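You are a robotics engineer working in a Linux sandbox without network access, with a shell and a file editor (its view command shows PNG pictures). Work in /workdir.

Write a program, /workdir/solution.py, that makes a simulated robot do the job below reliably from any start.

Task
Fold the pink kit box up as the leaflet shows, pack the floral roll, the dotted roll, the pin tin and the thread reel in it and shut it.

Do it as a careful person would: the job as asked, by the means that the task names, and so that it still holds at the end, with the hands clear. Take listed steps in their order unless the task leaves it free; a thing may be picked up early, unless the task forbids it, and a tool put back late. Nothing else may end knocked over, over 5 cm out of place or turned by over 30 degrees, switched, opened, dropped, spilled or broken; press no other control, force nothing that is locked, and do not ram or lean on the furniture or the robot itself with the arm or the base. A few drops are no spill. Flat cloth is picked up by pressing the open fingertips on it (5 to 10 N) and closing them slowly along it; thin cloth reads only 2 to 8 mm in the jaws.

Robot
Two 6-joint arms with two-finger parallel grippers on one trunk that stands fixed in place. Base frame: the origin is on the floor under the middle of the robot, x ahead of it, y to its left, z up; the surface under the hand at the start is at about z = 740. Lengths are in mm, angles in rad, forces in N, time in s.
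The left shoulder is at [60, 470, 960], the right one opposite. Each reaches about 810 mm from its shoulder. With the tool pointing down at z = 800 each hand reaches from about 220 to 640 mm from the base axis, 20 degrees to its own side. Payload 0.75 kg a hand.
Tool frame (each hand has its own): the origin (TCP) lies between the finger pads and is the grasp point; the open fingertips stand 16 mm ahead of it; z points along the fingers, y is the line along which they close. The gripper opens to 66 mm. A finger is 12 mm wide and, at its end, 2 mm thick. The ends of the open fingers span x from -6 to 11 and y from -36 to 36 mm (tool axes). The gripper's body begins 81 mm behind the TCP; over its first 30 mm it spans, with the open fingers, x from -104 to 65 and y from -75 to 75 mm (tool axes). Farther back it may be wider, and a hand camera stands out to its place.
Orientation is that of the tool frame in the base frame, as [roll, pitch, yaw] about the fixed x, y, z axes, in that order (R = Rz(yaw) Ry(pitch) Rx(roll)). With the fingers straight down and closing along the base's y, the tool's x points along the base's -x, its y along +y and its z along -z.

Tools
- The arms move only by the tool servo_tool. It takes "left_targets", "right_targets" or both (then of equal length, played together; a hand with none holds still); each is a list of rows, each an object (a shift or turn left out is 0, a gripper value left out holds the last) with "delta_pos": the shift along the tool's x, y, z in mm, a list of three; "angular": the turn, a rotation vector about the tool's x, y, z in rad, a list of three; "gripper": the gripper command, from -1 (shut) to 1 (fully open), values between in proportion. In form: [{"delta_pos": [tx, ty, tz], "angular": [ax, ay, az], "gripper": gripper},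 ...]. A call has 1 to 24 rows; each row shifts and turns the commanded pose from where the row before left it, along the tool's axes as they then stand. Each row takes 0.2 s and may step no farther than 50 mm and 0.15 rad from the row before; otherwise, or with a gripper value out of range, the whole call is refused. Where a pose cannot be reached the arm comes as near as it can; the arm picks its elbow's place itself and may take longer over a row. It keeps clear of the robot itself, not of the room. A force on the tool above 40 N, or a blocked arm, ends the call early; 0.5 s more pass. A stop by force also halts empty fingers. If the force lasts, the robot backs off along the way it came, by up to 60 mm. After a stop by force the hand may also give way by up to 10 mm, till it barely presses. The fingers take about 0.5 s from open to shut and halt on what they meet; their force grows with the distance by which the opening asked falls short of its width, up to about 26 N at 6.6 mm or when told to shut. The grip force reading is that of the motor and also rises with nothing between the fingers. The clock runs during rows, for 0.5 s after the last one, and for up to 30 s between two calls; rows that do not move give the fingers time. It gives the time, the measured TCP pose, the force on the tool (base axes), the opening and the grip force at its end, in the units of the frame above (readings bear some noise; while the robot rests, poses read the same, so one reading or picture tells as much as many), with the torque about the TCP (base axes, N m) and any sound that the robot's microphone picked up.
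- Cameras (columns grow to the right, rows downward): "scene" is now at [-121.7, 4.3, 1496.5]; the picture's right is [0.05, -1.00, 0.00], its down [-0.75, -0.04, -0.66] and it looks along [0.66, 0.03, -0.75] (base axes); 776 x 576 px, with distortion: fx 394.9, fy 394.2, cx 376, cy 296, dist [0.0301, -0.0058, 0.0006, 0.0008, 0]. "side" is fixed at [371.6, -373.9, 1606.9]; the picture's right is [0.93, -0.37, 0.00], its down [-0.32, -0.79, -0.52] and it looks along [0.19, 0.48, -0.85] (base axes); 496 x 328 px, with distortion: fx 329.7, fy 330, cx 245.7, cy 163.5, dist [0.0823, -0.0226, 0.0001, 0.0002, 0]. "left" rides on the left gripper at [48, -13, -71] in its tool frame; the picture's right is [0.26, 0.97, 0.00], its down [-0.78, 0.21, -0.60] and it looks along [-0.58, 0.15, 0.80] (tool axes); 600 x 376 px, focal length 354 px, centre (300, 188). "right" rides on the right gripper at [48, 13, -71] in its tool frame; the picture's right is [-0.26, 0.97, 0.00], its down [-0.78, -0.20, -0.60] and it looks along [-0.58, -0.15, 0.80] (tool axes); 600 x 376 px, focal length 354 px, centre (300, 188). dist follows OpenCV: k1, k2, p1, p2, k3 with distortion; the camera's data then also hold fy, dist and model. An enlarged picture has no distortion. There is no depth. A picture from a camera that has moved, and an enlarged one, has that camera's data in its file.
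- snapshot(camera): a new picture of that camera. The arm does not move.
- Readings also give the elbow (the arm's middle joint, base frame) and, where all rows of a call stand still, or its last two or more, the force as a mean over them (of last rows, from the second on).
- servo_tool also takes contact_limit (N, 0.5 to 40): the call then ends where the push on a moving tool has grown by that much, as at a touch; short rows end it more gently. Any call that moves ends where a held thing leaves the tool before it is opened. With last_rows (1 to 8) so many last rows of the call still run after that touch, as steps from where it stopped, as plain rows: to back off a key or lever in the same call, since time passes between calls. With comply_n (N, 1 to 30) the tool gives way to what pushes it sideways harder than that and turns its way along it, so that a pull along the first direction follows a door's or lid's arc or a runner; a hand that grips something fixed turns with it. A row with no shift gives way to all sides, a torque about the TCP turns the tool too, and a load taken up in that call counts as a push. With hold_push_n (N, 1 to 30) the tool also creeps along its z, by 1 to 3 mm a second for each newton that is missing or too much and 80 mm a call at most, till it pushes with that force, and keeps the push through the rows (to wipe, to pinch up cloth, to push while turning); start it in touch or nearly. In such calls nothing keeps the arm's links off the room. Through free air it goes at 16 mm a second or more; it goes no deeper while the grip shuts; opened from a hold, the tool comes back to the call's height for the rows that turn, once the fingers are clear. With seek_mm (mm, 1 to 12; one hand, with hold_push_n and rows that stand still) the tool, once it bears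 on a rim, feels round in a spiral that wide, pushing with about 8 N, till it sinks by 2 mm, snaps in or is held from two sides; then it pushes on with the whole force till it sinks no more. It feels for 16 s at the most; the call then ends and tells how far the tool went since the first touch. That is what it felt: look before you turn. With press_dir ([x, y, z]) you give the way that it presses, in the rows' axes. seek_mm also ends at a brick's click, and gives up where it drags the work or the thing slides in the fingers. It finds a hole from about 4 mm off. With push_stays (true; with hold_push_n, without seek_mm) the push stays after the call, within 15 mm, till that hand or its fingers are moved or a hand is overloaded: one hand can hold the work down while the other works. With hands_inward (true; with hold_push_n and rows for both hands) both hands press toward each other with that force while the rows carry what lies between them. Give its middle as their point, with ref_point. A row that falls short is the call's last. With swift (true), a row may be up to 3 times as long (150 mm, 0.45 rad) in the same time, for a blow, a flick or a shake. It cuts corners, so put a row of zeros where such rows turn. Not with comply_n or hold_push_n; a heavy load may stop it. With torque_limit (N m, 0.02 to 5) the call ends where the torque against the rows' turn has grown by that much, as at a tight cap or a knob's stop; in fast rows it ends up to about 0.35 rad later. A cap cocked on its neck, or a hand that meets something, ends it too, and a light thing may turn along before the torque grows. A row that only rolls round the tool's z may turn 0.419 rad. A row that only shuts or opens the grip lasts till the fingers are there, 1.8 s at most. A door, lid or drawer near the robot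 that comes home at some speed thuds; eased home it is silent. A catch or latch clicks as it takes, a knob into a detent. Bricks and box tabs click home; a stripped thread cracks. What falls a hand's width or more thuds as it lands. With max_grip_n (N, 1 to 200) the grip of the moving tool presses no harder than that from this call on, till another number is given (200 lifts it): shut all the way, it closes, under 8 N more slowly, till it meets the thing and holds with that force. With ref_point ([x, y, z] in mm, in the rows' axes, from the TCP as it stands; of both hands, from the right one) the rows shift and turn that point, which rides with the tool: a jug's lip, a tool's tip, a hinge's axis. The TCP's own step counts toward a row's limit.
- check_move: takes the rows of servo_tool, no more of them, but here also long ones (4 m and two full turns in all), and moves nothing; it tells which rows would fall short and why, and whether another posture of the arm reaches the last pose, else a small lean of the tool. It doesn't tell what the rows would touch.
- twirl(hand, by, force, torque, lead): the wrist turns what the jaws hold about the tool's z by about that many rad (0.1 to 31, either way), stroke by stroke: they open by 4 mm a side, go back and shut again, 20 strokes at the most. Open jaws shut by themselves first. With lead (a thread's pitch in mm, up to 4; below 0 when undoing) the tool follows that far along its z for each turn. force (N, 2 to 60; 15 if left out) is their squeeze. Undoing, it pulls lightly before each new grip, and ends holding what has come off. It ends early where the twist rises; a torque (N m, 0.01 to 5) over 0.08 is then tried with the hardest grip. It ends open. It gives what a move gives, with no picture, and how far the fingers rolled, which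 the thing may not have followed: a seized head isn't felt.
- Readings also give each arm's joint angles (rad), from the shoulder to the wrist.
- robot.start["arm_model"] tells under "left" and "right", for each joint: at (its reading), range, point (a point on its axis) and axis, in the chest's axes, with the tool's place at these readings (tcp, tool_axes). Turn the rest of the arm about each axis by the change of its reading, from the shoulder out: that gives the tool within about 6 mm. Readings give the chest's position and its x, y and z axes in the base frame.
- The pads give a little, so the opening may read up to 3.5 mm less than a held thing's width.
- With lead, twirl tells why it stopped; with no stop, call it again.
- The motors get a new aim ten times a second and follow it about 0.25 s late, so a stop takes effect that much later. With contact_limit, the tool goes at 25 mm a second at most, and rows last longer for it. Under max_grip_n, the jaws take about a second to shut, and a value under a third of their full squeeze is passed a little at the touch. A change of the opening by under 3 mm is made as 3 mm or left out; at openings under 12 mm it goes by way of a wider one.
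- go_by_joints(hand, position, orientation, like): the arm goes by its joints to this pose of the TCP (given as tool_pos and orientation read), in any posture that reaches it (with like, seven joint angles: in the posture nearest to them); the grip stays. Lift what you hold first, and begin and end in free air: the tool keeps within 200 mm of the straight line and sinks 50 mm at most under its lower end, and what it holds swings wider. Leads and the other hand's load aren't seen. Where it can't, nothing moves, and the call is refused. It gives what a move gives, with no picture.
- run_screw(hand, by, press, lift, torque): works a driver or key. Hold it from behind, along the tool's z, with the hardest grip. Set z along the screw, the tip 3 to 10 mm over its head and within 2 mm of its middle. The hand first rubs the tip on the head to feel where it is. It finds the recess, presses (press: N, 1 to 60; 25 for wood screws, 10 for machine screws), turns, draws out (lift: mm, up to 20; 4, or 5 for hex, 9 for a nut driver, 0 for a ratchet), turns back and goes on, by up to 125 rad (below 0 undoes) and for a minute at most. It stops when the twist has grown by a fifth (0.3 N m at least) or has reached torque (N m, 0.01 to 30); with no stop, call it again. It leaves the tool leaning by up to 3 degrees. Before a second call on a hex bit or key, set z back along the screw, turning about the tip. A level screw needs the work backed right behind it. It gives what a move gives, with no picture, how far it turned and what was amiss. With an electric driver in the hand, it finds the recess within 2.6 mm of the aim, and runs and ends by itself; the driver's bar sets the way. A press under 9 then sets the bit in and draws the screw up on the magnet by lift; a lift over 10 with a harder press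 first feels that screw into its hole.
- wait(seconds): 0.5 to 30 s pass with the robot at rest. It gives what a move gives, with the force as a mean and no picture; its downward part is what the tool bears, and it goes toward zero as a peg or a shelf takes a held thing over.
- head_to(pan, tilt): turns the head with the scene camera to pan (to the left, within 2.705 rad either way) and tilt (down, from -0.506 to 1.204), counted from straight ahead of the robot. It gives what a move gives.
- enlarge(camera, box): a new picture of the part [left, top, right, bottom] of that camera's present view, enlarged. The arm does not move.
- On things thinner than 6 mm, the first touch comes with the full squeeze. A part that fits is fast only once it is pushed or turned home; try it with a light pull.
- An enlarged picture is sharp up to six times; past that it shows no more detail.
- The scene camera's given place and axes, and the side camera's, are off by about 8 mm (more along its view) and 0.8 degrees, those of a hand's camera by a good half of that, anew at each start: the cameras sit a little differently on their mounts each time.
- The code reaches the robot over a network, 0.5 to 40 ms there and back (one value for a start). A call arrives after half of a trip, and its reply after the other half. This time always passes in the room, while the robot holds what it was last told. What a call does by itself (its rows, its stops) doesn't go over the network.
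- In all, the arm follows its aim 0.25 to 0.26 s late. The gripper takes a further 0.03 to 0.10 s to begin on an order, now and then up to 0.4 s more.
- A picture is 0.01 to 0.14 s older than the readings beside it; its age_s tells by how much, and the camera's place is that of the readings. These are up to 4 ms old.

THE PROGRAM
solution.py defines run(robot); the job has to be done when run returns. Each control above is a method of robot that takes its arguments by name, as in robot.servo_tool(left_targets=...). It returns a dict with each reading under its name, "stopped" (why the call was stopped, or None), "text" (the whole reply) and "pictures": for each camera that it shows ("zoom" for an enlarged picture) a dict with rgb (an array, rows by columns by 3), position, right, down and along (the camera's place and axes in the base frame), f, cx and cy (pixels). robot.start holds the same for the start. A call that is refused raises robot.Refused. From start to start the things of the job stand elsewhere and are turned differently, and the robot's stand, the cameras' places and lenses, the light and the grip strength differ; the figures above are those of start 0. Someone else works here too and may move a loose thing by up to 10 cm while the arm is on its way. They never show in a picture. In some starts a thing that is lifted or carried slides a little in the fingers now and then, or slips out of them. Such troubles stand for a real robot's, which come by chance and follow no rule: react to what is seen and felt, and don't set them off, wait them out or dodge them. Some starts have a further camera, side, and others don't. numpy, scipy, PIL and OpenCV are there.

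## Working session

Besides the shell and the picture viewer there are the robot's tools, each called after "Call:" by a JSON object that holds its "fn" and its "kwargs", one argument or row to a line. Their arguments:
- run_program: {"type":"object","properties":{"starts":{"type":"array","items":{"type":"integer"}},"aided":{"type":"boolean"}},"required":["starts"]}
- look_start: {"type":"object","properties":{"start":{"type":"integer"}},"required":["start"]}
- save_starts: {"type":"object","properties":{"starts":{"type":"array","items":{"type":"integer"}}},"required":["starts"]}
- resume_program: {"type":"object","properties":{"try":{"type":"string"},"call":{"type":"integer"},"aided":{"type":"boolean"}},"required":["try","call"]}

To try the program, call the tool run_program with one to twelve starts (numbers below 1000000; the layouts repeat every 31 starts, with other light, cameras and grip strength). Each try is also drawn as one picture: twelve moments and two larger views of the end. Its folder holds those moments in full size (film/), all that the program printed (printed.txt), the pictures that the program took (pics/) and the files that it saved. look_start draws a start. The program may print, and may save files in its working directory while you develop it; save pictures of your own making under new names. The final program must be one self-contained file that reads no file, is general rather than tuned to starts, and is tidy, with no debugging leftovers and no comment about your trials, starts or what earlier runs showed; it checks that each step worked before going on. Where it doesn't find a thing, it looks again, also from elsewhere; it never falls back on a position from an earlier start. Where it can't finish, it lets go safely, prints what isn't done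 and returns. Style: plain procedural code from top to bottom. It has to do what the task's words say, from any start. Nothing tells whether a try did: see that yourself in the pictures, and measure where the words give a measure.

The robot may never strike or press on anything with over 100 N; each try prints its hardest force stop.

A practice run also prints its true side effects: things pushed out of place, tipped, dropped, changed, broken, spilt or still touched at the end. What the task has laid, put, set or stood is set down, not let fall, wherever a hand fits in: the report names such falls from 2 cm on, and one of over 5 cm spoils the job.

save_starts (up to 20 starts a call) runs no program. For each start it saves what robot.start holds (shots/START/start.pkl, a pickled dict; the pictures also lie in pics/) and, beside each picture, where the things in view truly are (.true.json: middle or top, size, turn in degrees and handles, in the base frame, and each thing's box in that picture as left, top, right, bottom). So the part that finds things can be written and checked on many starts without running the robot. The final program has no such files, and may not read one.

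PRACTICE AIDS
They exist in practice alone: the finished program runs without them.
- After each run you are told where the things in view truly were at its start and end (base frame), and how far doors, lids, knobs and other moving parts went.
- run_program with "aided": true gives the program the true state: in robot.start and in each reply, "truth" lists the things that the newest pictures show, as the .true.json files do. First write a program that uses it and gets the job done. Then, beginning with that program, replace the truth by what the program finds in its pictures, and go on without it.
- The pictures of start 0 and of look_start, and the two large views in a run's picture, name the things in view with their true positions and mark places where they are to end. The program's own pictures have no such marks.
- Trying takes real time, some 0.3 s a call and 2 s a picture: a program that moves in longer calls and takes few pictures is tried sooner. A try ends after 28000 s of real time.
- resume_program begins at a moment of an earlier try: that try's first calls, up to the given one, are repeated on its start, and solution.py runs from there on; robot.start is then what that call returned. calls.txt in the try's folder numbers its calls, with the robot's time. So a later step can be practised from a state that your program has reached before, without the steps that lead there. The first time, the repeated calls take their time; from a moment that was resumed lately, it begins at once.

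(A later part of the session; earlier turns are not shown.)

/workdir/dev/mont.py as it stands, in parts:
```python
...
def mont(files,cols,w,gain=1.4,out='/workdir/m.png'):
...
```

View /workdir/m.png

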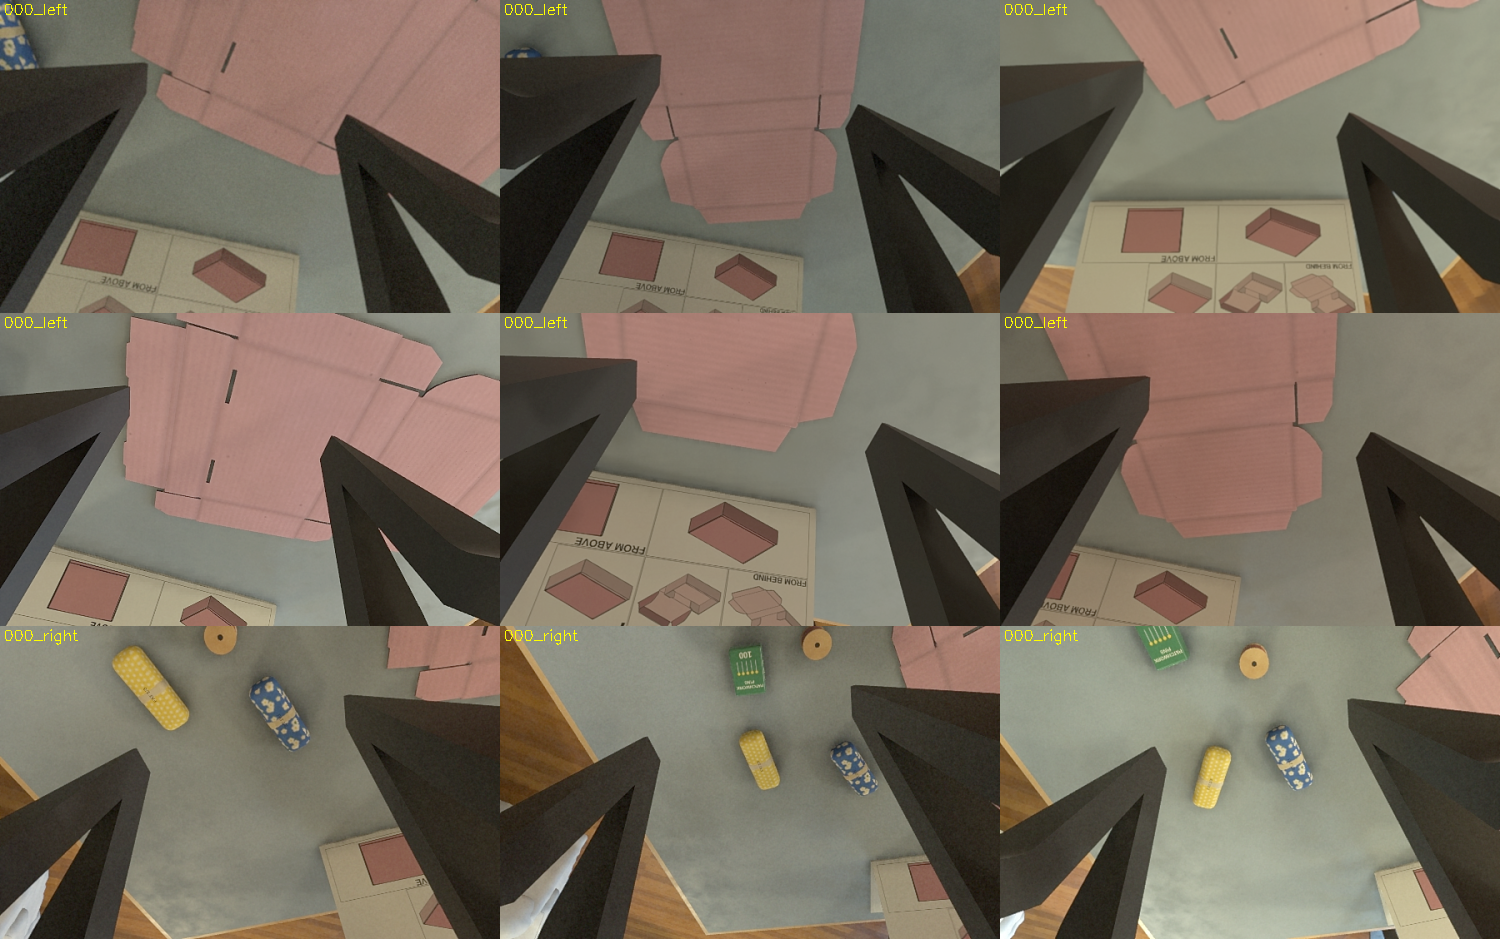

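Call:
{"fn": "run_program", "kwargs": {
  "starts": [18,49]
}}

```text
start 18: the program ran to its end; ended at 56 s after 73 calls; force stops 0; side effects: none; picture: runs/005_start18/film.png
truly, at the start (base frame, mm): pink kit box middle [384.0, 213.0, 741.0], turned 9.0 degrees; floral roll middle [419.0, -18.0, 754.0], turned -70.0 degrees; pink kit box inside top [383.0, 214.0, 743.0], turned 9.0 degrees; dotted roll middle [469.0, -130.0, 754.0], turned -56.0 degrees; pin tin middle [337.0, -97.0, 750.0], turned -97.0 degrees; thread reel middle [272.0, -6.0, 757.0], turned -178.0 degrees; pink kit box left front ear middle [276.0, 94.0, 741.0], turned to -0.0 degrees (shut 90.0, open 0.0); pink kit box left side middle [261.0, 194.0, 741.0], turned to 0.0 degrees (shut 90.0, open 0.0); pink kit box front wall middle [398.0, 114.0, 741.0], turned to -0.0 degrees (shut 90.0, open 0.0); pink kit box wall top middle [402.0, 89.0, 741.0], turned to -0.0 degrees (shut 90.0, open 0.0); pink kit box inner wall middle [406.0, 64.0, 741.0], turned to 0.0 degrees (shut 90.0, open 0.0); pink kit box left back ear middle [246.0, 292.0, 741.0], turned to 0.0 degrees (shut 90.0, open 0.0); pink kit box back wall middle [369.0, 311.0, 741.0], turned to -0.0 degrees (shut 90.0, open 0.0); pink kit box right front ear middle [521.0, 130.0, 741.0], turned to -0.0 degrees (shut 90.0, open 0.0); pink kit box right side middle [506.0, 231.0, 741.0], turned to 0.0 degrees (shut 90.0, open 0.0); pink kit box right back ear middle [492.0, 329.0, 741.0], turned to 0.0 degrees (shut 90.0, open 0.0)
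truly, at the end (base frame, mm): pink kit box middle [384.0, 213.0, 741.0], turned 9.0 degrees; floral roll middle [419.0, -18.0, 754.0], turned -70.0 degrees; pink kit box inside top [383.0, 214.0, 743.0], turned 9.0 degrees; dotted roll middle [469.0, -130.0, 754.0], turned -56.0 degrees; pin tin middle [337.0, -97.0, 750.0], turned -97.0 degrees; thread reel middle [272.0, -6.0, 757.0], turned -178.0 degrees; pink kit box lid middle [355.0, 404.0, 741.0], turned to 0.0 degrees (shut 90.0, open 0.0); pink kit box lid flap middle [342.0, 492.0, 741.0], turned to 0.0 degrees (shut 90.0, open 0.0); pink kit box back wall middle [369.0, 311.0, 741.0], turned to -0.0 degrees (shut 90.0, open 0.0); pink kit box right lid wing middle [467.0, 424.0, 741.0], turned to 0.0 degrees (shut 90.0, open 0.0); pink kit box left lid wing middle [242.0, 390.0, 741.0], turned to 0.0 degrees (shut 90.0, open 0.0); pink kit box right back ear middle [492.0, 329.0, 741.0], turned to 0.0 degrees (shut 90.0, open 0.0); pink kit box left back ear middle [246.0, 292.0, 741.0], turned to 0.0 degrees (shut 90.0, open 0.0); pink kit box right side middle [506.0, 231.0, 741.0], turned to 0.0 degrees (shut 90.0, open 0.0); pink kit box left side middle [261.0, 194.0, 741.0], turned to 0.0 degrees (shut 90.0, open 0.0); pink kit box front wall middle [398.0, 114.0, 741.0], turned to -0.0 degrees (shut 90.0, open 0.0)
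truly, parts that move: pink kit box left front ear turns from 90 (shut) to 0 (open) degrees: -0 at the start, -0 to -0 on the way, -0 at the end; pink kit box left side turns from 90 (shut) to 0 (open) degrees: 0 at the start, 0 to 0 on the way, 0 at the end; pink kit box front wall turns from 90 (shut) to 0 (open) degrees: -0 at the start, -0 to -0 on the way, -0 at the end; pink kit box wall top turns from 90 (shut) to 0 (open) degrees: -0 at the start, -0 to -0 on the way, -0 at the end; pink kit box inner wall turns from 90 (shut) to 0 (open) degrees: 0 at the start, 0 to 0 on the way, 0 at the end; pink kit box left back ear turns from 90 (shut) to 0 (open) degrees: 0 at the start, 0 to 0 on the way, 0 at the end; pink kit box back wall turns from 90 (shut) to 0 (open) degrees: -0 at the start, -0 to -0 on the way, -0 at the end; pink kit box right front ear turns from 90 (shut) to 0 (open) degrees: -0 at the start, -0 to -0 on the way, -0 at the end

start 49: the program ran to its end; ended at 56 s after 73 calls; force stops 0; side effects: none; picture: runs/005_start49/film.png
truly, at the start (base frame, mm): pink kit box middle [384.0, 213.0, 741.0], turned 9.0 degrees; floral roll middle [419.0, -18.0, 754.0], turned -70.0 degrees; pink kit box inside top [383.0, 214.0, 743.0], turned 9.0 degrees; dotted roll middle [469.0, -130.0, 754.0], turned -56.0 degrees; pin tin middle [337.0, -97.0, 750.0], turned -97.0 degrees; thread reel middle [272.0, -6.0, 757.0], turned -178.0 degrees; pink kit box front wall middle [398.0, 114.0, 741.0], turned to -0.0 degrees (shut 90.0, open 0.0); pink kit box wall top middle [402.0, 89.0, 741.0], turned to -0.0 degrees (shut 90.0, open 0.0); pink kit box left side middle [261.0, 194.0, 741.0], turned to 0.0 degrees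 (shut 90.0, open 0.0); pink kit box back wall middle [369.0, 311.0, 741.0], turned to -0.0 degrees (shut 90.0, open 0.0); pink kit box inner wall middle [406.0, 64.0, 741.0], turned to 0.0 degrees (shut 90.0, open 0.0); pink kit box left front ear middle [276.0, 94.0, 741.0], turned to -0.0 degrees (shut 90.0, open 0.0); pink kit box right side middle [506.0, 231.0, 741.0], turned to 0.0 degrees (shut 90.0, open 0.0); pink kit box right front ear middle [521.0, 130.0, 741.0], turned to -0.0 degrees (shut 90.0, open 0.0); pink kit box left back ear middle [246.0, 292.0, 741.0], turned to 0.0 degrees (shut 90.0, open 0.0); pink kit box right back ear middle [492.0, 329.0, 741.0], turned to 0.0 degrees (shut 90.0, open 0.0)
truly, at the end (base frame, mm): pink kit box middle [384.0, 213.0, 741.0], turned 9.0 degrees; floral roll middle [419.0, -18.0, 754.0], turned -70.0 degrees; pink kit box inside top [383.0, 214.0, 743.0], turned 9.0 degrees; dotted roll middle [469.0, -130.0, 754.0], turned -56.0 degrees; pin tin middle [337.0, -97.0, 750.0], turned -97.0 degrees; thread reel middle [272.0, -6.0, 757.0], turned -178.0 degrees; pink kit box lid middle [355.0, 404.0, 741.0], turned to 0.0 degrees (shut 90.0, open 0.0); pink kit box lid flap middle [342.0, 492.0, 741.0], turned to 0.0 degrees (shut 90.0, open 0.0); pink kit box back wall middle [369.0, 311.0, 741.0], turned to -0.0 degrees (shut 90.0, open 0.0); pink kit box right lid wing middle [467.0, 424.0, 741.0], turned to 0.0 degrees (shut 90.0, open 0.0); pink kit box left lid wing middle [242.0, 390.0, 741.0], turned to 0.0 degrees (shut 90.0, open 0.0); pink kit box right back ear middle [492.0, 329.0, 741.0], turned to 0.0 degrees (shut 90.0, open 0.0); pink kit box left back ear middle [246.0, 292.0, 741.0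], turned to 0.0 degrees (shut 90.0, open 0.0); pink kit box right side middle [506.0, 231.0, 741.0], turned to 0.0 degrees (shut 90.0, open 0.0); pink kit box left side middle [261.0, 194.0, 741.0], turned to 0.0 degrees (shut 90.0, open 0.0); pink kit box front wall middle [398.0, 114.0, 741.0], turned to -0.0 degrees (shut 90.0, open 0.0)
truly, parts that move: pink kit box front wall turns from 90 (shut) to 0 (open) degrees: -0 at the start, -0 to -0 on the way, -0 at the end; pink kit box wall top turns from 90 (shut) to 0 (open) degrees: -0 at the start, -0 to -0 on the way, -0 at the end; pink kit box left side turns from 90 (shut) to 0 (open) degrees: 0 at the start, 0 to 0 on the way, 0 at the end; pink kit box back wall turns from 90 (shut) to 0 (open) degrees: -0 at the start, -0 to -0 on the way, -0 at the end; pink kit box inner wall turns from 90 (shut) to 0 (open) degrees: 0 at the start, 0 to 0 on the way, 0 at the end; pink kit box left front ear turns from 90 (shut) to 0 (open) degrees: -0 at the start, -0 to -0 on the way, -0 at the end; pink kit box right side turns from 90 (shut) to 0 (open) degrees: 0 at the start, 0 to 0 on the way, 0 at the end; pink kit box right front ear turns from 90 (shut) to 0 (open) degrees: -0 at the start, -0 to -0 on the way, -0 at the end
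```

```bash
cd /workdir/dev; ls ../runs/005_start18; cat > vis0.py <<'EOF'
import numpy as np, cv2, pickle
from scipy.spatial.transform import Rotation as Rot
from scipy import ndimage as ndi
HALF=[(0,301.5),(81,301.5),(92,266),(98.7,266),(98.7,258.5),(135,245),(135,169),(120,144.5),(105,131),(98.7,130),(98.7,122.5),(102.3,122.5),(102.3,75),(105.7,75),(105.7,126),(135.7,126),(145.6,106.5),(145.6,74.6),(147.2,74.6),(147.2,-74.6),(145.6,-74.6),(145.6,-112.5),(135.7,-132.5),(105.7,-132.5),(105.7,-75),(103,-75),(103,-123),(99.5,-123),(97,-172.3),(75,-172.3),(73,-175),(40,-175),(38,-172.3),(0,-172.3)]
OUT=np.array(HALF[1:-1]+[(-u,v) for u,v in HALF[1:-1][::-1]],float)
SLOTS=[np.array([(s*38,-67.5),(s*75,-67.5),(s*75,-72),(s*38,-72)],float)[::-s] for s in (1,-1)]
def sdf():
    S=2; im=np.zeros((800*S,600*S),'uint8')
    f=lambda P:np.round((P+[300,330])*S*16).astype('i4')
    cv2.fillPoly(im,[f(OUT)],1,shift=4)
    for s in SLOTS: cv2.fillPoly(im,[f(s)],0,shift=4)
    return (ndi.distance_transform_edt(1-im)-ndi.distance_transform_edt(im))/S
SDF=sdf()
def sd(P): return ndi.map_coordinates(SDF,[(P[:,1]+330)*2,(P[:,0]+300)*2],order=1,mode='nearest')
def classes(rgb):
    f=cv2.GaussianBlur(rgb.astype('f4'),(0,0),1.0)+1
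    rg=np.log(f[...,0]/f[...,1]); bg=np.log(f[...,2]/f[...,1]); br=f[...,1]
    pink=(rg>0.28)&(bg>-0.35)&(f[...,0]>70)
    table=(rg<0.14)&(br>55)
    return pink,table
def camR(c): return np.stack([c['right'],c['down'],c['along']],1)
def orth(R):
    u,_,v=np.linalg.svd(R); return u@v
def rays(c,px): return np.c_[(px[:,0]-c['cx'])/c['f'],(px[:,1]-c['cy'])/c.get('fy',c['f']),np.ones(len(px))]
def coarse(c,p,R):
    # p,R camera pose in box frame (z=0 top face)
    pink,table=classes(c['rgb'])
    n,lab,st,_=cv2.connectedComponentsWithStats(pink.astype('uint8'))
    pink=np.isin(lab,[i for i in range(1,n) if st[i,4]>max(5000,0.3*st[1:,4].max())])
    edge=pink&~ndi.binary_erosion(pink,border_value=1)&ndi.binary_dilation(table,iterations=4)
    y,x=np.nonzero(edge); px=np.c_[x,y][::2]+0.0
    if len(px)<60: return None
    d=rays(c,px)
    def res(x):
        Rr=Rot.from_rotvec(x[3:]).as_matrix()@R; pp=p+x[:3]
        D=d@Rr.T; P=pp[:2]-D[:,:2]*(pp[2]/D[:,2:]); return sd(P)
    x=np.zeros(6); W=np.diag(1/np.array([12,12,12,.06,.06,.06])**2)
    for sc in [20]*4+[10]*4+[5]*4+[2]*6:
        r=res(x); J=np.stack([(res(x+np.eye(6)[i]*e)-res(x-np.eye(6)[i]*e))/(2*e) for i,e in enumerate([.5]*3+[.002]*3)],1)
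        w=1/(1+(r/sc)**2)/sc**2*0.1
        x-=np.linalg.solve(J.T@(J*w[:,None])+W,J.T@(w*r)+W@x)
    return p+x[:3],Rot.from_rotvec(x[3:]).as_matrix()@R,np.mean(abs(res(x))<2)
def samples(step=3):
    P=[];N=[];I=[];k=0
    for poly in [OUT]+SLOTS:
        for a,b in zip(poly,np.roll(poly,-1,0)):
            L=np.linalg.norm(b-a); t=(b-a)/L; k+=1
            if L<6: continue
            for s in np.linspace(2,L-2,max(1,int(L/step))):
                P.append(a+t*s);N.append([-t[1],t[0]]);I.append(k-1)
    P=np.array(P);N=np.array(N)
    N*=np.sign(sd(P+N)-sd(P-N))[:,None]
    return np.c_[P,0*P[:,0]],np.c_[N,0*P[:,0]],np.array(I)
SP,SN,SI=samples()
def proj(c,p,R,X):
    Y=(X-p)@R; return np.c_[Y[:,0]/Y[:,2]*c['f']+c['cx'],Y[:,1]/Y[:,2]*c.get('fy',c['f'])+c['cy']]
def measure(c,p,R,rng=4):
    f=c['rgb'].astype('f4'); red=cv2.GaussianBlur(f[...,0]-f[...,1],(0,0),0.8); g=cv2.GaussianBlur(f[...,1],(0,0),0.8)
    pink,table=classes(c['rgb']); dark=ndi.binary_opening(~pink&~table&(g<55),iterations=3); dark=ndi.binary_dilation(dark,iterations=4)
    u=proj(c,p,R,SP); T=np.c_[-SN[:,1],SN[:,0],0*SN[:,0]]; t=proj(c,p,R,SP+T)-u; n=np.c_[-t[:,1],t[:,0]]; n/=np.linalg.norm(n,axis=1)[:,None]
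    n*=np.sign(np.sum(n*(proj(c,p,R,SP+SN)-u),1))[:,None]
    H,W=g.shape; ok=(u[:,0]>6)&(u[:,0]<W-7)&(u[:,1]>6)&(u[:,1]<H-7)&((SP-p)@R[:,2]>20)
    idx=np.nonzero(ok)[0]; idx=idx[~dark[u[idx,1].astype(int),u[idx,0].astype(int)]]
    s=np.arange(-rng-1,rng+1.1,.5); Q=u[idx,None]+n[idx,None]*s[None,:,None]
    v=ndi.map_coordinates(red,[Q[...,1],Q[...,0]],order=1,mode='nearest'); dv=v[:,:-2]-v[:,2:]
    k=np.clip(np.argmax(dv,1),1,dv.shape[1]-2); a=np.arange(len(k)); m=dv[a,k]
    off=s[k+1]+0.5*np.clip(0.5*(dv[a,k-1]-dv[a,k+1])/(dv[a,k-1]-2*m+dv[a,k+1]-1e-6),-1,1)
    good=(m>4)&(abs(off)<rng-.6)
    idx=idx[good]; return idx,u[idx]+n[idx]*off[good,None],n[idx]
def fine(c,p,R):
    for it in range(3):
        idx,q,n=measure(c,p,R,5 if it==0 else 3)
        if len(idx)<20: return None
        for k in range(3):
            def res(x): return np.sum((proj(c,p+x[:3],Rot.from_rotvec(x[3:]).as_matrix()@R,SP[idx])-q)*n,1)
            r=res(np.zeros(6)); J=np.stack([(res(np.eye(6)[i]*e)-r)/e for i,e in enumerate([.01]*3+[1e-5]*3)],1)
            w=1/(1+(r/.7)**2); Hs=J.T@(J*w[:,None])+np.diag([1e-2]*3+[300]*3)
            x=-np.linalg.solve(Hs,J.T@(w*r)); p=p+x[:3]; R=Rot.from_rotvec(x[3:]).as_matrix()@R
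    return p,R,np.sqrt(np.diag(np.linalg.inv(Hs))),(idx,q,n),r
def draw(c,p,R):
    im=c['rgb'][...,::-1].copy()
    for u in proj(c,p,R,SP[(SP-p)@R[:,2]>20]):
        if abs(u).max()<3000: cv2.circle(im,tuple(np.round(u*16).astype(int)),12,(0,255,0),-1,shift=4)
    return im
EOF
cat > a1.py <<'EOF'
from vis0 import *; from mont import mont
import sys
np.set_printoptions(precision=1,suppress=True,linewidth=160)
for run in ('005_start18','005_start49'):
    am,log=pickle.load(open(f'../runs/{run}/log.pkl','rb'))
    B=Rot.from_euler('z',8.7,degrees=True).as_matrix(); b=np.array([383.8,212.7,743])
    ims=[];out=[]
    for i,(h,r,c) in enumerate(log):
        p0=B.T@(c['position']-b); R0=B.T@orth(camR(c))
        o=coarse(c,p0,R0)
        if o is None: continue
        f=fine(c,o[0],o[1])
        if f is None: continue
        p,R,sg,m,res=f
        Rt=Rot.from_euler('xyz',r[h+'_orientation']).as_matrix(); tcp=np.array(r[h+'_tool_pos'])
        tc=orth(camR(c)).T@(tcp-c['position']); t2=b+B@(p+R@tc)
        w=np.degrees(Rot.from_matrix(B@R@orth(camR(c)).T).as_rotvec())
        if i<18: print(i,round(o[2],2),len(res),round(np.median(abs(res)),2),'dTCP',t2-tcp,'rot',w,'tool',Rt.T@w,'sg',sg[:3],np.array(r[h+'_joint angles'])[[0,1,3,4,5,6]])
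        ims.append(draw(c,p,R)); out.append((h,r,{k:v for k,v in c.items() if k!='rgb'},p,R,sg,m,res,o[2]))
    pickle.dump((am,out),open(run+'.pkl','wb'))
mont(ims[:20],5,310)
EOF
python3 a1.py
```

```text
calls.txt
film
film.png
log.pkl
pics
printed.txt
solution.py
0 0.98 179 0.15 dTCP [7.3 6.8 0.5] rot [ 1.1 -0.8  0.1] tool [-1.1 -0.8  0.1] sg [0.5 1.  0.8] [ 0.9 -0.1  2.6 -0.6  0.6  1.5]
1 0.98 152 0.16 dTCP [4.4 6.2 2.6] rot [ 1. -0.  0.] tool [-1.   0.   0.3] sg [2.3 3.5 1.8] [ 0.9  0.1  2.3 -0.5  0.5  1.3]
2 0.99 180 0.2 dTCP [ 4.6 -3.6  1.3] rot [-1.2  0.7 -0.9] tool [1.4 1.  0.2] sg [2.  1.3 0.7] [ 0.3 -0.2  2.8  1.2  0.3 -0.9]
3 1.0 92 0.14 dTCP [ 3.2  4.8 -0.8] rot [1.  1.2 0.1] tool [-1.4  0.3 -0.6] sg [1.4 1.1 0.5] [0.7 0.4 1.7 0.4 1.  1.2]
4 0.99 190 0.33 dTCP [4.9 2.2 0.3] rot [-0.4  2.3 -0.4] tool [-1.1  1.9 -0.8] sg [1.1 0.7 0.2] [-0.1  0.1  2.2  0.6  1.2  0.3]
5 1.0 269 0.16 dTCP [ 4.5  6.7 -0.5] rot [1.  0.8 0.5] tool [-1.3 -0.2 -0.5] sg [0.3 0.5 0.5] [ 1.1 -0.   2.3 -0.2  0.4  1.9]
6 0.99 251 0.3 dTCP [-1.3  5.8  1.7] rot [ 0.3  0.8 -0.2] tool [-0.9 -0.2 -0.1] sg [0.6 0.4 0.4] [0.3 0.4 1.6 0.4 1.2 1.5]
7 0.98 65 0.21 dTCP [0.1 2.8 0.5] rot [ 1.1  1.3 -0.4] tool [-1.4 -0.8 -0.7] sg [2.1 6.  0.8] [0.3 0.8 1.3 0.5 1.5 1.6]
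8 0.98 279 0.23 dTCP [2.  6.8 0.6] rot [ 1.1 -0.5  0.9] tool [ 0.2 -1.4 -0.3] sg [0.5 0.3 0.4] [ 1.1  0.4  1.7 -0.5  0.9  2.8]
9 1.0 157 0.24 dTCP [-3.5  4.8 -1.6] rot [1.2 0.4 0.4] tool [ 0.3 -1.3 -0.2] sg [1.2 0.8 0.5] [0.7 0.4 1.6 0.2 0.8 2.7]
10 1.0 135 0.25 dTCP [-0.1  4.9 -0.5] rot [1.  0.4 0.5] tool [ 0.2 -1.1 -0.2] sg [1.  0.4 0.2] [ 0.7  0.   2.3 -0.3  0.4  3.1]
11 0.99 217 0.25 dTCP [-2.2  4.9  1.9] rot [0.6 0.7 0.6] tool [-0.3 -0.9 -0.5] sg [0.4 0.4 0.7] [ 0.4  0.4  1.7 -0.   1.   2.5]
12 0.99 270 0.27 dTCP [-0.1  5.8  2.1] rot [0.9 0.8 0.3] tool [-0.8 -0.7 -0.5] sg [0.6 0.4 0.4] [0.5 0.5 1.5 0.2 1.3 1.8]
13 1.0 266 0.27 dTCP [-0.2  6.1  1.6] rot [0.6 0.8 0.1] tool [-0.9 -0.4 -0.2] sg [0.7 0.4 0.4] [0.4 0.3 1.7 0.2 1.1 1.7]
14 1.0 170 0.13 dTCP [ 1.5  7.1 -0.1] rot [1.1 1.1 0.3] tool [-1.3 -0.9 -0.4] sg [1.2 1.  0.8] [0.6 0.5 1.5 0.1 1.1 2. ]
15 1.0 137 0.14 dTCP [ 4.7  3.7 -2.4] rot [1.6 0.7 0.8] tool [-1.7 -0.2 -0.8] sg [1.  1.8 1.5] [0.5 0.2 1.8 0.  1.1 1. ]
16 1.0 188 0.19 dTCP [ 3.2  5.6 -1.3] rot [ 0.4  1.5 -0.6] tool [-1.1  1.2 -0.1] sg [1.2 0.9 0.6] [0.5 0.3 1.7 0.5 1.  0.8]
17 0.99 270 0.31 dTCP [3.3 5.8 0. ] rot [1.2 0.3 0.2] tool [-1.1 -0.3 -0.2] sg [0.6 0.7 0.5] [ 0.9  0.3  1.9 -0.   0.9  1.5]
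0 0.99 172 0.16 dTCP [ 3.8 -3.  -2.3] rot [ 1.2 -0.6  0.4] tool [-1.3 -0.6  0. ] sg [0.3 0.9 0.7] [ 0.9 -0.1  2.6 -0.6  0.6  1.5]
1 0.99 148 0.23 dTCP [-1.9  1.7 -1. ] rot [ 1.4 -0.2 -0.3] tool [-1.2 -0.2  0.7] sg [2.3 3.3 1.9] [ 0.9  0.1  2.3 -0.5  0.5  1.3]
2 0.99 192 0.18 dTCP [ -2.2 -12.6   0.2] rot [-0.5  0.3 -1.5] tool [1.  0.8 1. ] sg [1.9 1.  0.5] [ 0.3 -0.2  2.8  1.3  0.3 -0.9]
3 1.0 104 0.19 dTCP [-0.1 -3.5 -1.1] rot [ 1.3  0.  -0.7] tool [-1.2 -0.8  0.4] sg [1.1 1.4 0.6] [0.7 0.4 1.7 0.4 1.  1.2]
4 0.98 188 0.31 dTCP [  5.6 -12.9   2.7] rot [ 0.2  1.8 -0.7] tool [-1.4  1.4 -0.3] sg [1.4 0.7 0.2] [-0.1  0.1  2.1  0.6  1.2  0.3]
5 1.0 273 0.14 dTCP [ 5.5 -0.6  1.6] rot [1.1 1.4 0.8] tool [-1.8 -0.1 -0.9] sg [0.4 0.5 0.6] [ 1.1 -0.   2.3 -0.2  0.4  1.9]
6 0.99 249 0.29 dTCP [ 1.6 -5.7  0.4] rot [ 0.6  0.  -0.9] tool [-0.4 -0.8  0.7] sg [0.6 0.4 0.4] [0.3 0.4 1.6 0.4 1.3 1.5]
7 0.98 83 0.17 dTCP [ 2.8 -6.1  7. ] rot [ 1.7 -1.2 -0.8] tool [ 0.7 -2.1  0.2] sg [3.  3.8 4.3] [0.3 0.8 1.3 0.5 1.5 1.6]
8 0.99 300 0.24 dTCP [10.1 -1.   0. ] rot [1.1 0.1 0.9] tool [-0.3 -1.3 -0.4] sg [0.5 0.2 0.3] [ 1.1  0.4  1.7 -0.5  0.9  2.8]
9 1.0 215 0.26 dTCP [ 6.   2.1 -2.4] rot [ 1.9  0.4 -0.5] tool [ 0.4 -1.9  0.7] sg [1.  0.5 0.4] [0.7 0.4 1.6 0.1 0.8 2.7]
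10 1.0 162 0.47 dTCP [10.9  2.   1.3] rot [1.1 0.7 0.6] tool [ 0.1 -1.4 -0.2] sg [1.  0.4 0.2] [ 0.7  0.   2.3 -0.3  0.5  3. ]
11 0.99 184 0.22 dTCP [ 4.6  3.1 -1.1] rot [0.4 0.4 0.3] tool [-0.2 -0.6 -0.3] sg [0.4 0.5 0.7] [ 0.4  0.4  1.7 -0.   1.   2.5]
12 0.99 292 0.31 dTCP [ 6.6 -1.3 -1.4] rot [1.2 0.7 0.3] tool [-0.8 -1.  -0.6] sg [0.6 0.4 0.4] [0.5 0.5 1.5 0.2 1.3 1.8]
13 1.0 276 0.31 dTCP [ 6.6 -6.7 -1.2] rot [ 1.2  1.2 -0.6] tool [-1.5 -1.   0.2] sg [0.7 0.4 0.3] [0.4 0.3 1.7 0.2 1.1 1.7]
14 1.0 165 0.15 dTCP [ 7.   1.1 -1.6] rot [1.3 1.4 0.1] tool [-1.6 -1.1 -0.2] sg [1.1 1.  0.8] [0.6 0.5 1.5 0.1 1.1 2. ]
15 1.0 155 0.18 dTCP [ 2.6 -4.1 -3.6] rot [1.1 0.4 0.4] tool [-1.2 -0.2 -0.4] sg [1.1 1.8 1.5] [0.5 0.2 1.8 0.  1.1 1. ]
16 1.0 149 0.18 dTCP [ 1.6 -3.5  1.2] rot [ 1.3  1.  -0.9] tool [-1.8  0.4  0.2] sg [1.4 3.5 0.9] [0.5 0.3 1.7 0.5 1.  0.8]
17 1.0 256 0.28 dTCP [ 3.1 -5.7 -1.3] rot [1.1 0.6 0.4] tool [-1.3  0.  -0.3] sg [0.4 0.6 0.3] [ 0.9  0.3  1.9 -0.   0.9  1.5]
```

View /workdir/m.png

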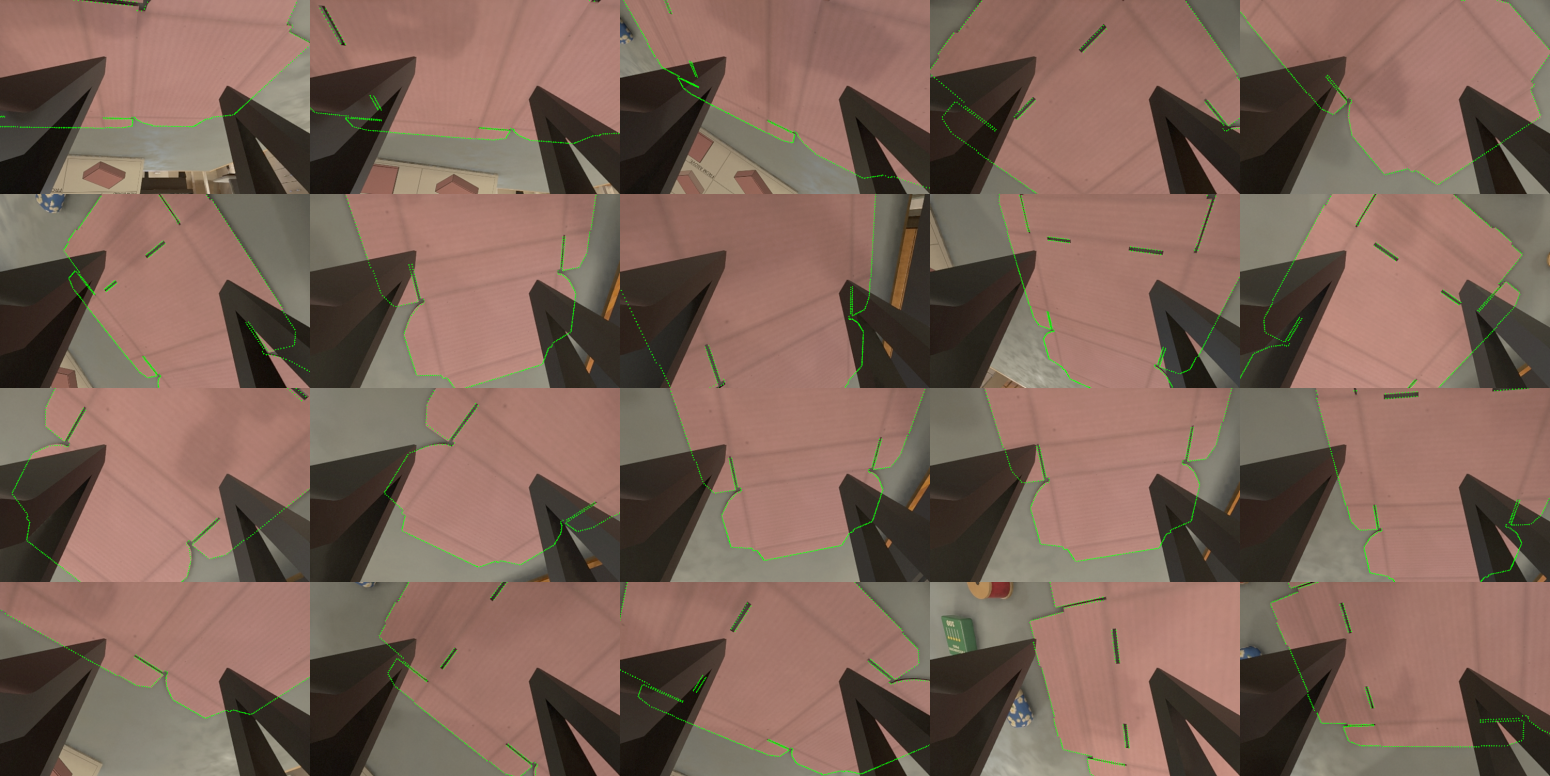

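```bash
cd /workdir/dev; cat > a2.py <<'EOF'
from vis0 import *
from scipy.optimize import least_squares
np.set_printoptions(precision=2,suppress=True,linewidth=180)
def chain(am,q):
    a=am; T=np.eye(3); t=np.zeros(3); ax=[];pt=[]
    for j in (0,1,3,4,5,6):
        w=np.array(a['axis'][j]); w=w/np.linalg.norm(w); c=np.array(a['point'][j])+[0,0,960]
        ax.append(T@w); pt.append(T@c+t)
        Rj=Rot.from_rotvec(w*(q[j]-a['at'][j])).as_matrix()
        t=T@(c-Rj@c)+t; T=T@Rj
    return np.array(ax),np.array(pt),T@(np.array(a['tcp'])+[0,0,960])+t,T@np.array(a['tool_axes']).T
def prep(run):
    am,out=pickle.load(open(run+'.pkl','rb')); V=[];qp=None
    for h,r,c,p,R,sg,m,res,q in out:
        qq=np.array(r[h+'_joint angles']); ax,pt,tcp,Rt=chain(am[h],qq)
        Rt=Rot.from_euler('xyz',r[h+'_orientation']).as_matrix(); tp=np.array(r[h+'_tool_pos'])
        com=[(pt[1]+pt[2])/2+(pt[2]-pt[1])*0.15,pt[2]+(pt[4]-pt[2])*.5,tp+Rt@[-15,0,-115]]; ms=[.8,.9,.75]
        tau=np.zeros(6)
        for j in range(6):
            for k in range(3):
                if j<=(1,3,5)[k]: tau[j]+=ax[j]@np.cross(com[k]-pt[j],[0,0,-9.81*ms[k]])/1000
        q6=qq[[0,1,3,4,5,6]]
        V.append(dict(ax=ax,pt=pt,c=c,m=m,tau=tau,q=q6,dq=np.sign(q6-qp) if qp is not None else 0*q6,p=p,R=R,tp=tp,Rt=Rt,fk=tcp-tp,res=res,ft=np.array(r[h+'_force']),tt=np.array(r[h+'_ft_torque'])))
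        qp=q6
    return V
def campose(v,dq,cam,box):
    p=v['c']['position'].copy(); R=orth(camR(v['c']))
    p=p+v['Rt']@cam[:3]; R=Rot.from_rotvec(v['Rt']@np.radians(cam[3:])).as_matrix()@R
    Rs=Rot.from_rotvec(v['ax']*np.radians(dq)[:,None]).as_matrix()
    for j in range(5,-1,-1): p=Rs[j]@(p-v['pt'][j])+v['pt'][j]; R=Rs[j]@R
    B=Rot.from_euler('z',8.7+box[3],degrees=True).as_matrix(); b=np.array([383.8,212.7,743])+box[:3]
    return B.T@(p-b),B.T@R
def info(v,dn=None):
    idx,q,n=v['m']; p,R=v['p'],v['R']
    def res(x): return np.sum((proj(v['c'],p+x[:3],Rot.from_rotvec(x[3:]).as_matrix()@R,SP[idx])-q)*n,1)
    r=res(np.zeros(6)); J=np.stack([(res(np.eye(6)[i]*e)-r)/e for i,e in enumerate([.01]*3+[1e-5]*3)],1)
    w=1/(1+(r/.7)**2); C=np.linalg.inv(J.T@(J*w[:,None]))*1.0+np.diag([.3**2]*3+[.001**2]*3)
    return np.linalg.cholesky(np.linalg.inv(C)).T
if __name__=='__main__':
  for run in ('005_start18','005_start49'):
    V=prep(run)
    for v in V: v['L']=info(v)
    print('fk',np.abs([v['fk'] for v in V]).max(0))
    for name,feats in (('off',[]),('off+tau',['tau']),('off+tau+sign',['tau','sg']),('off+tau+dir',['tau','dq']),('all',['tau','sg','dq'])):
        def dqs(x,v):
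            dq=x[10:16].copy()
            for i,f in enumerate(feats): dq+=x[16+6*i:22+6*i]*(np.tanh(v['tau']/.03) if f=='sg' else v[f])
            return dq
        def errs(x):
            E=[]
            for v in V:
                p,R=campose(v,dqs(x,v),x[:6],x[6:10]); E.append(np.r_[p-v['p'],Rot.from_matrix(R@v['R'].T).as_rotvec()])
            return E
        def F(x): return np.r_[np.concatenate([v['L']@e for v,e in zip(V,errs(x))]),x[:3]/4,x[3:6]/.5,x[6:9]/.5,x[9]/.4,x[10:]/2]
        s=least_squares(F,np.zeros(16+6*len(feats)),loss='soft_l1',f_scale=2); x=s.x
        E=np.array(errs(x)); 
        print(run,name,'cost',round(s.cost),'med',np.median(abs(E[:,:3]),0),np.degrees(np.median(abs(E[:,3:]),0)),'\n   cam',x[:6],'box',x[6:10],'\n  ',*x[10:].reshape(-1,6))
EOF
python3 a2.py
```

```text
fk [0.68 0.67 0.81]
005_start18 off cost 326 med [0.69 0.51 0.43] [0.11 0.15 0.11] 
   cam [-3.55  1.08 -1.32  0.2   0.15 -0.04] box [-2.13  0.89  0.25  0.21] 
   [-0.15  0.26 -0.42 -0.51  1.57  0.64]
005_start18 off+tau cost 318 med [0.72 0.49 0.45] [0.09 0.15 0.12] 
   cam [-3.54  1.08 -0.91  0.22  0.13 -0.04] box [-2.49  0.95 -0.26  0.18] 
   [-0.13  0.24 -0.49 -0.49  1.55  0.63] [ 0.   -0.    0.05  0.39  0.21 -0.71]
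005_start18 off+tau+sign cost 317 med [0.72 0.49 0.48] [0.08 0.14 0.12] 
   cam [-3.54  1.09 -0.93  0.22  0.13 -0.04] box [-2.5   0.96 -0.23  0.17] 
   [-0.14  0.13 -0.26 -0.49  1.55  0.62] [-0.   -0.01  0.06  0.43 -0.03  0.08] [ 0.    0.13 -0.26 -0.01  0.03 -0.04]
005_start18 off+tau+dir cost 308 med [0.8  0.48 0.47] [0.09 0.16 0.11] 
   cam [-3.5   1.1  -0.81  0.22  0.15 -0.04] box [-2.91  1.01 -0.18  0.17] 
   [-0.1   0.14 -0.43 -0.51  1.54  0.65] [ 0.   -0.    0.05  0.28  0.14 -0.71] [ 0.03  0.   -0.01 -0.04 -0.02  0.03]
005_start18 all cost 307 med [0.79 0.49 0.49] [0.09 0.15 0.11] 
   cam [-3.51  1.11 -0.85  0.22  0.15 -0.04] box [-2.92  1.01 -0.16  0.16] 
   [-0.1   0.07 -0.22 -0.51  1.54  0.64] [ 0.   -0.    0.06  0.41  0.    0.11] [ 0.    0.07 -0.22 -0.02  0.02 -0.04] [ 0.03  0.01 -0.01 -0.04 -0.02  0.03]
fk [0.53 0.76 0.87]
005_start49 off cost 908 med [1.3 1.4 0.8] [0.23 0.39 0.31] 
   cam [ 3.34 -6.84  1.52  0.09 -0.19  0.02] box [-2.76  0.86  1.14  0.39] 
   [-0.1  -0.06 -0.16 -0.53  1.51  0.64]
005_start49 off+tau cost 764 med [1.31 1.26 0.69] [0.17 0.24 0.29] 
   cam [ 3.56 -6.91  3.05  0.2  -0.31  0.  ] box [-5.9   1.13 -0.23  0.17] 
   [ 0.05 -0.7  -0.19 -0.36  1.46  0.52] [-0.    0.04  0.19  2.54  1.16 -1.06]
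005_start49 off+tau+sign cost 744 med [1.45 1.29 0.68] [0.16 0.23 0.24] 
   cam [ 3.69 -6.84  2.94  0.19 -0.32 -0.02] box [-5.64  1.12 -0.12  0.18] 
   [ 0.03 -0.31 -0.1  -0.36  1.49  0.47] [-0.    0.04  0.17  1.3   0.35  0.97] [ 0.   -0.31 -0.1   0.21  0.12 -0.08]
005_start49 off+tau+dir cost 603 med [0.92 1.14 0.62] [0.15 0.21 0.19] 
   cam [ 3.91 -6.9   2.15  0.13 -0.13  0.02] box [-5.05  1.15 -0.82  0.12] 
   [ 0.04 -0.09 -0.61 -0.44  1.24  0.46] [ 0.   -0.01  0.28  1.17 -0.06 -1.42] [-0.12 -0.05 -0.12 -0.34 -0.19 -0.08]
005_start49 all cost 598 med [0.98 1.09 0.58] [0.13 0.23 0.2 ] 
   cam [ 3.87 -6.86  2.08  0.13 -0.13  0.02] box [-4.82  1.15 -0.73  0.12] 
   [ 0.01 -0.03 -0.32 -0.44  1.26  0.44] [ 0.   -0.01  0.28  0.78 -0.5  -0.79] [ 0.   -0.03 -0.32  0.07  0.07 -0.01] [-0.13 -0.05 -0.12 -0.33 -0.17 -0.09]
```

```bash
cd /workdir/dev; cat > a3.py <<'EOF'
from a2 import *
np.set_printoptions(precision=1,suppress=True,linewidth=180)
for run in ('005_start49',):
    V=prep(run)
    for v in V: v['L']=info(v)
    def errs(x):
        E=[]
        for v in V:
            p,R=campose(v,x[10:16],x[:6],x[6:10]); E.append(np.r_[p-v['p'],Rot.from_matrix(R@v['R'].T).as_rotvec()])
        return E
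    def F(x): return np.r_[np.concatenate([v['L']@e for v,e in zip(V,errs(x))]),x[:3]/4,x[3:6]/.5,x[6:9]/3,x[9]/.4,x[10:]/2]
    s=least_squares(F,np.zeros(16),loss='cauchy',f_scale=2); x=s.x; print(x)
    for i,(v,e) in enumerate(zip(V,errs(x))):
        # joint-space residual
        def G(d):
            p,R=campose(v,x[10:16]+d,x[:6],x[6:10]); return np.r_[v['L']@np.r_[p-v['p'],Rot.from_matrix(R@v['R'].T).as_rotvec()],d/.5]
        d=least_squares(G,np.zeros(6)).x
        print(i,round(np.linalg.norm(v['L']@e)),e[:3],'dq',d*10,'dir',v['dq'].astype(int),v['c']['age_s'],round(np.median(abs(v['res'])),2))
EOF
python3 a3.py
```

```text
[ 3.5 -6.7  1.1  0.1 -0.2 -0.  -3.8 -0.4  1.7  0.3  0.1 -0.1 -0.1 -0.6  1.5  0.9]
0 4 [-0.8  1.6 -0.5] dq [ 0.5  2.6 -3.3  0.2  2.8 -1.3] dir [0 0 0 0 0 0] 0.116 0.16
1 11 [ 2.2 -4.8 -1.6] dq [ 0.7 -2.1  2.2 -1.6  5.2 -1.3] dir [-1  1 -1  1 -1 -1] 0.114 0.23
2 14 [0.9 2.  0.9] dq [ 5.8  3.9 -3.  -3.6 -4.2 -1.8] dir [-1 -1  1  1 -1 -1] 0.099 0.18
3 5 [ 2.7 -1.   1.3] dq [ 2.1 -1.6  3.5 -4.2 -4.2 -0.3] dir [ 1  1 -1 -1  1  1] 0.131 0.19
4 16 [-3.6  6.7 -0.3] dq [ 9.5  3.9 -4.9  2.3 -0.2  5.2] dir [-1 -1  1  1  1 -1] 0.129 0.31
5 16 [-3.2 -1.1 -2.7] dq [-4.1 -0.  -0.5 14.2  4.  -8. ] dir [ 1 -1  1 -1 -1  1] 0.117 0.14
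6 12 [ 6.1  1.4 -2.1] dq [ 4.3 -8.3 11.   1.9 -9.9 -5.6] dir [-1  1 -1  1  1 -1] 0.115 0.29
7 5 [ 5.7  3.1 -9.8] dq [ 0.2 -2.  -0.4 -2.4 -0.9  2.4] dir [ 1  1 -1  1  1  1] 0.113 0.17
8 11 [-1.3  1.3  1.7] dq [-1.6  4.4 -3.9  6.4 -0.1 -3.6] dir [ 1 -1  1 -1 -1  1] 0.112 0.24
9 10 [2.7 1.7 1. ] dq [ 3.2  1.2  0.3 -7.3 -0.3  1.1] dir [-1 -1 -1  1 -1 -1] 0.11 0.26
10 8 [-1.1  2.4 -1.2] dq [ 2.1  1.4 -4.6  2.4  2.9  0.8] dir [ 1 -1  1 -1 -1  1] 0.098 0.47
11 15 [ 4.  -1.8 -0.5] dq [ -0.4  -7.2  13.7   5.3 -12.   -1.5] dir [-1  1 -1  1  1 -1] 0.119 0.22
12 5 [-0.7 -0.6 -0.2] dq [-1.2 -0.7  1.   1.2 -1.5  1.7] dir [ 1  1 -1  1  1 -1] 0.117 0.31
13 12 [0.1 4.6 0.2] dq [ 5.3  4.3 -6.9 -0.1  4.3  0.9] dir [-1 -1  1  1 -1 -1] 0.105 0.31
14 7 [-1.7 -2.2  0.7] dq [-2.4  0.7 -1.1  3.7  5.4 -4.5] dir [ 1  1 -1 -1 -1  1] 0.102 0.15
15 4 [-1.   0.   2.4] dq [-1.3  2.3  0.7  0.2 -3.7  0.7] dir [-1 -1  1 -1 -1 -1] 0.124 0.18
16 12 [-2.2 -0.9  0.1] dq [-1.5  1.  -2.2 -5.6  3.3 -2.9] dir [-1  1 -1  1 -1 -1] 0.112 0.18
17 9 [-1.1  2.9 -0.5] dq [-1.1  4.1 -6.1  7.   3.1 -3.7] dir [ 1 -1  1 -1 -1  1] 0.1 0.28
18 3 [ 0.3  0.6 -0.3] dq [ 0.6 -0.3  0.2 -0.7 -0.5  3.4] dir [-1  1 -1  1  1 -1] 0.121 0.18
19 11 [0.9 1.4 0.9] dq [ 1.3  1.1  1.   6.6 -2.5 -2.8] dir [-1 -1 -1 -1  1  1] 0.109 0.14
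20 15 [-2.8  3.2  0. ] dq [ 5.   7.2 -8.4 -7.2  5.1 -0.5] dir [-1 -1  1  1 -1 -1] 0.13 0.13
21 13 [ 0.8  3.9 -1.2] dq [ 7.8 -1.2 -1.8 -0.5  2.  14.3] dir [-1 -1  1 -1 -1 -1] 0.118 0.19
22 6 [ 2.6 -0.6  0.4] dq [ 0.5 -5.3  5.8  0.  -3.9  0.9] dir [ 1  1 -1 -1  1  1] 0.106 0.18
23 11 [ 2.1 -1.  -1.2] dq [-0.4 -3.5  2.5  2.2  4.6  0.2] dir [ 1  1 -1 -1 -1  1] 0.104 0.13
24 10 [ 0.1 -0.9 -0. ] dq [-0.7  0.1 -0.4  5.5  4.   0.1] dir [ 1  1 -1 -1 -1  1] 0.102 0.12
25 10 [-0.2  0.2 -0. ] dq [ 1.3 -0.6  0.2 -6.6 -4.3  3.1] dir [-1  1 -1  1  1 -1] 0.123 0.13
26 9 [ 0.9  1.7 -0.2] dq [ 3.   0.3 -0.7 -0.6  4.1  1.1] dir [-1 -1  1 -1 -1 -1] 0.098 0.26
27 6 [-0.9  0.8 -0.8] dq [ 1.   0.2 -1.8 -6.7  0.3  4. ] dir [-1 -1  1  1 -1 -1] 0.109 0.14
28 8 [-0.5 -2.7  1.2] dq [-3.5 -2.6  5.4  0.5 -6.6 -3.5] dir [ 1  1 -1 -1  1  1] 0.117 0.21
29 10 [ 2.4  0.2 -1.9] dq [ 3.4 -5.3  5.8 -4.9 -6.3  2.5] dir [-1  1  1  1 -1 -1] 0.105 0.2
30 16 [-2.6  1.4 -0.4] dq [ 4.5 -0.1 -2.9 -0.2 -0.7 -5.4] dir [-1 -1  1  1 -1  1] 0.127 0.2
31 6 [ 2.  -2.9  1.3] dq [-4.5 -1.7  4.3  3.8 -1.4 -8. ] dir [ 1  1 -1 -1  1  1] 0.115 0.1
32 10 [ 0.3  0.2 -0.7] dq [-0.7 -0.4 -1.6  8.4  4.1 -4.6] dir [ 1 -1  1 -1 -1  1] 0.113 0.24
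33 7 [-1.5 -1.  -0.3] dq [-1.   1.  -2.1 -1.4  3.5 -3.9] dir [ 1  1 -1  1  1  1] 0.112 0.19
34 14 [-1.2  1.2 -1.4] dq [  3.3   0.8  -5.5 -12.7   1.5   7.1] dir [-1 -1  1  1 -1 -1] 0.099 0.14
35 17 [1.5 4.  0.3] dq [ 4.3 -1.3  1.9  8.8 -3.2 -0. ] dir [-1  1 -1 -1  1  1] 0.12 0.24
```

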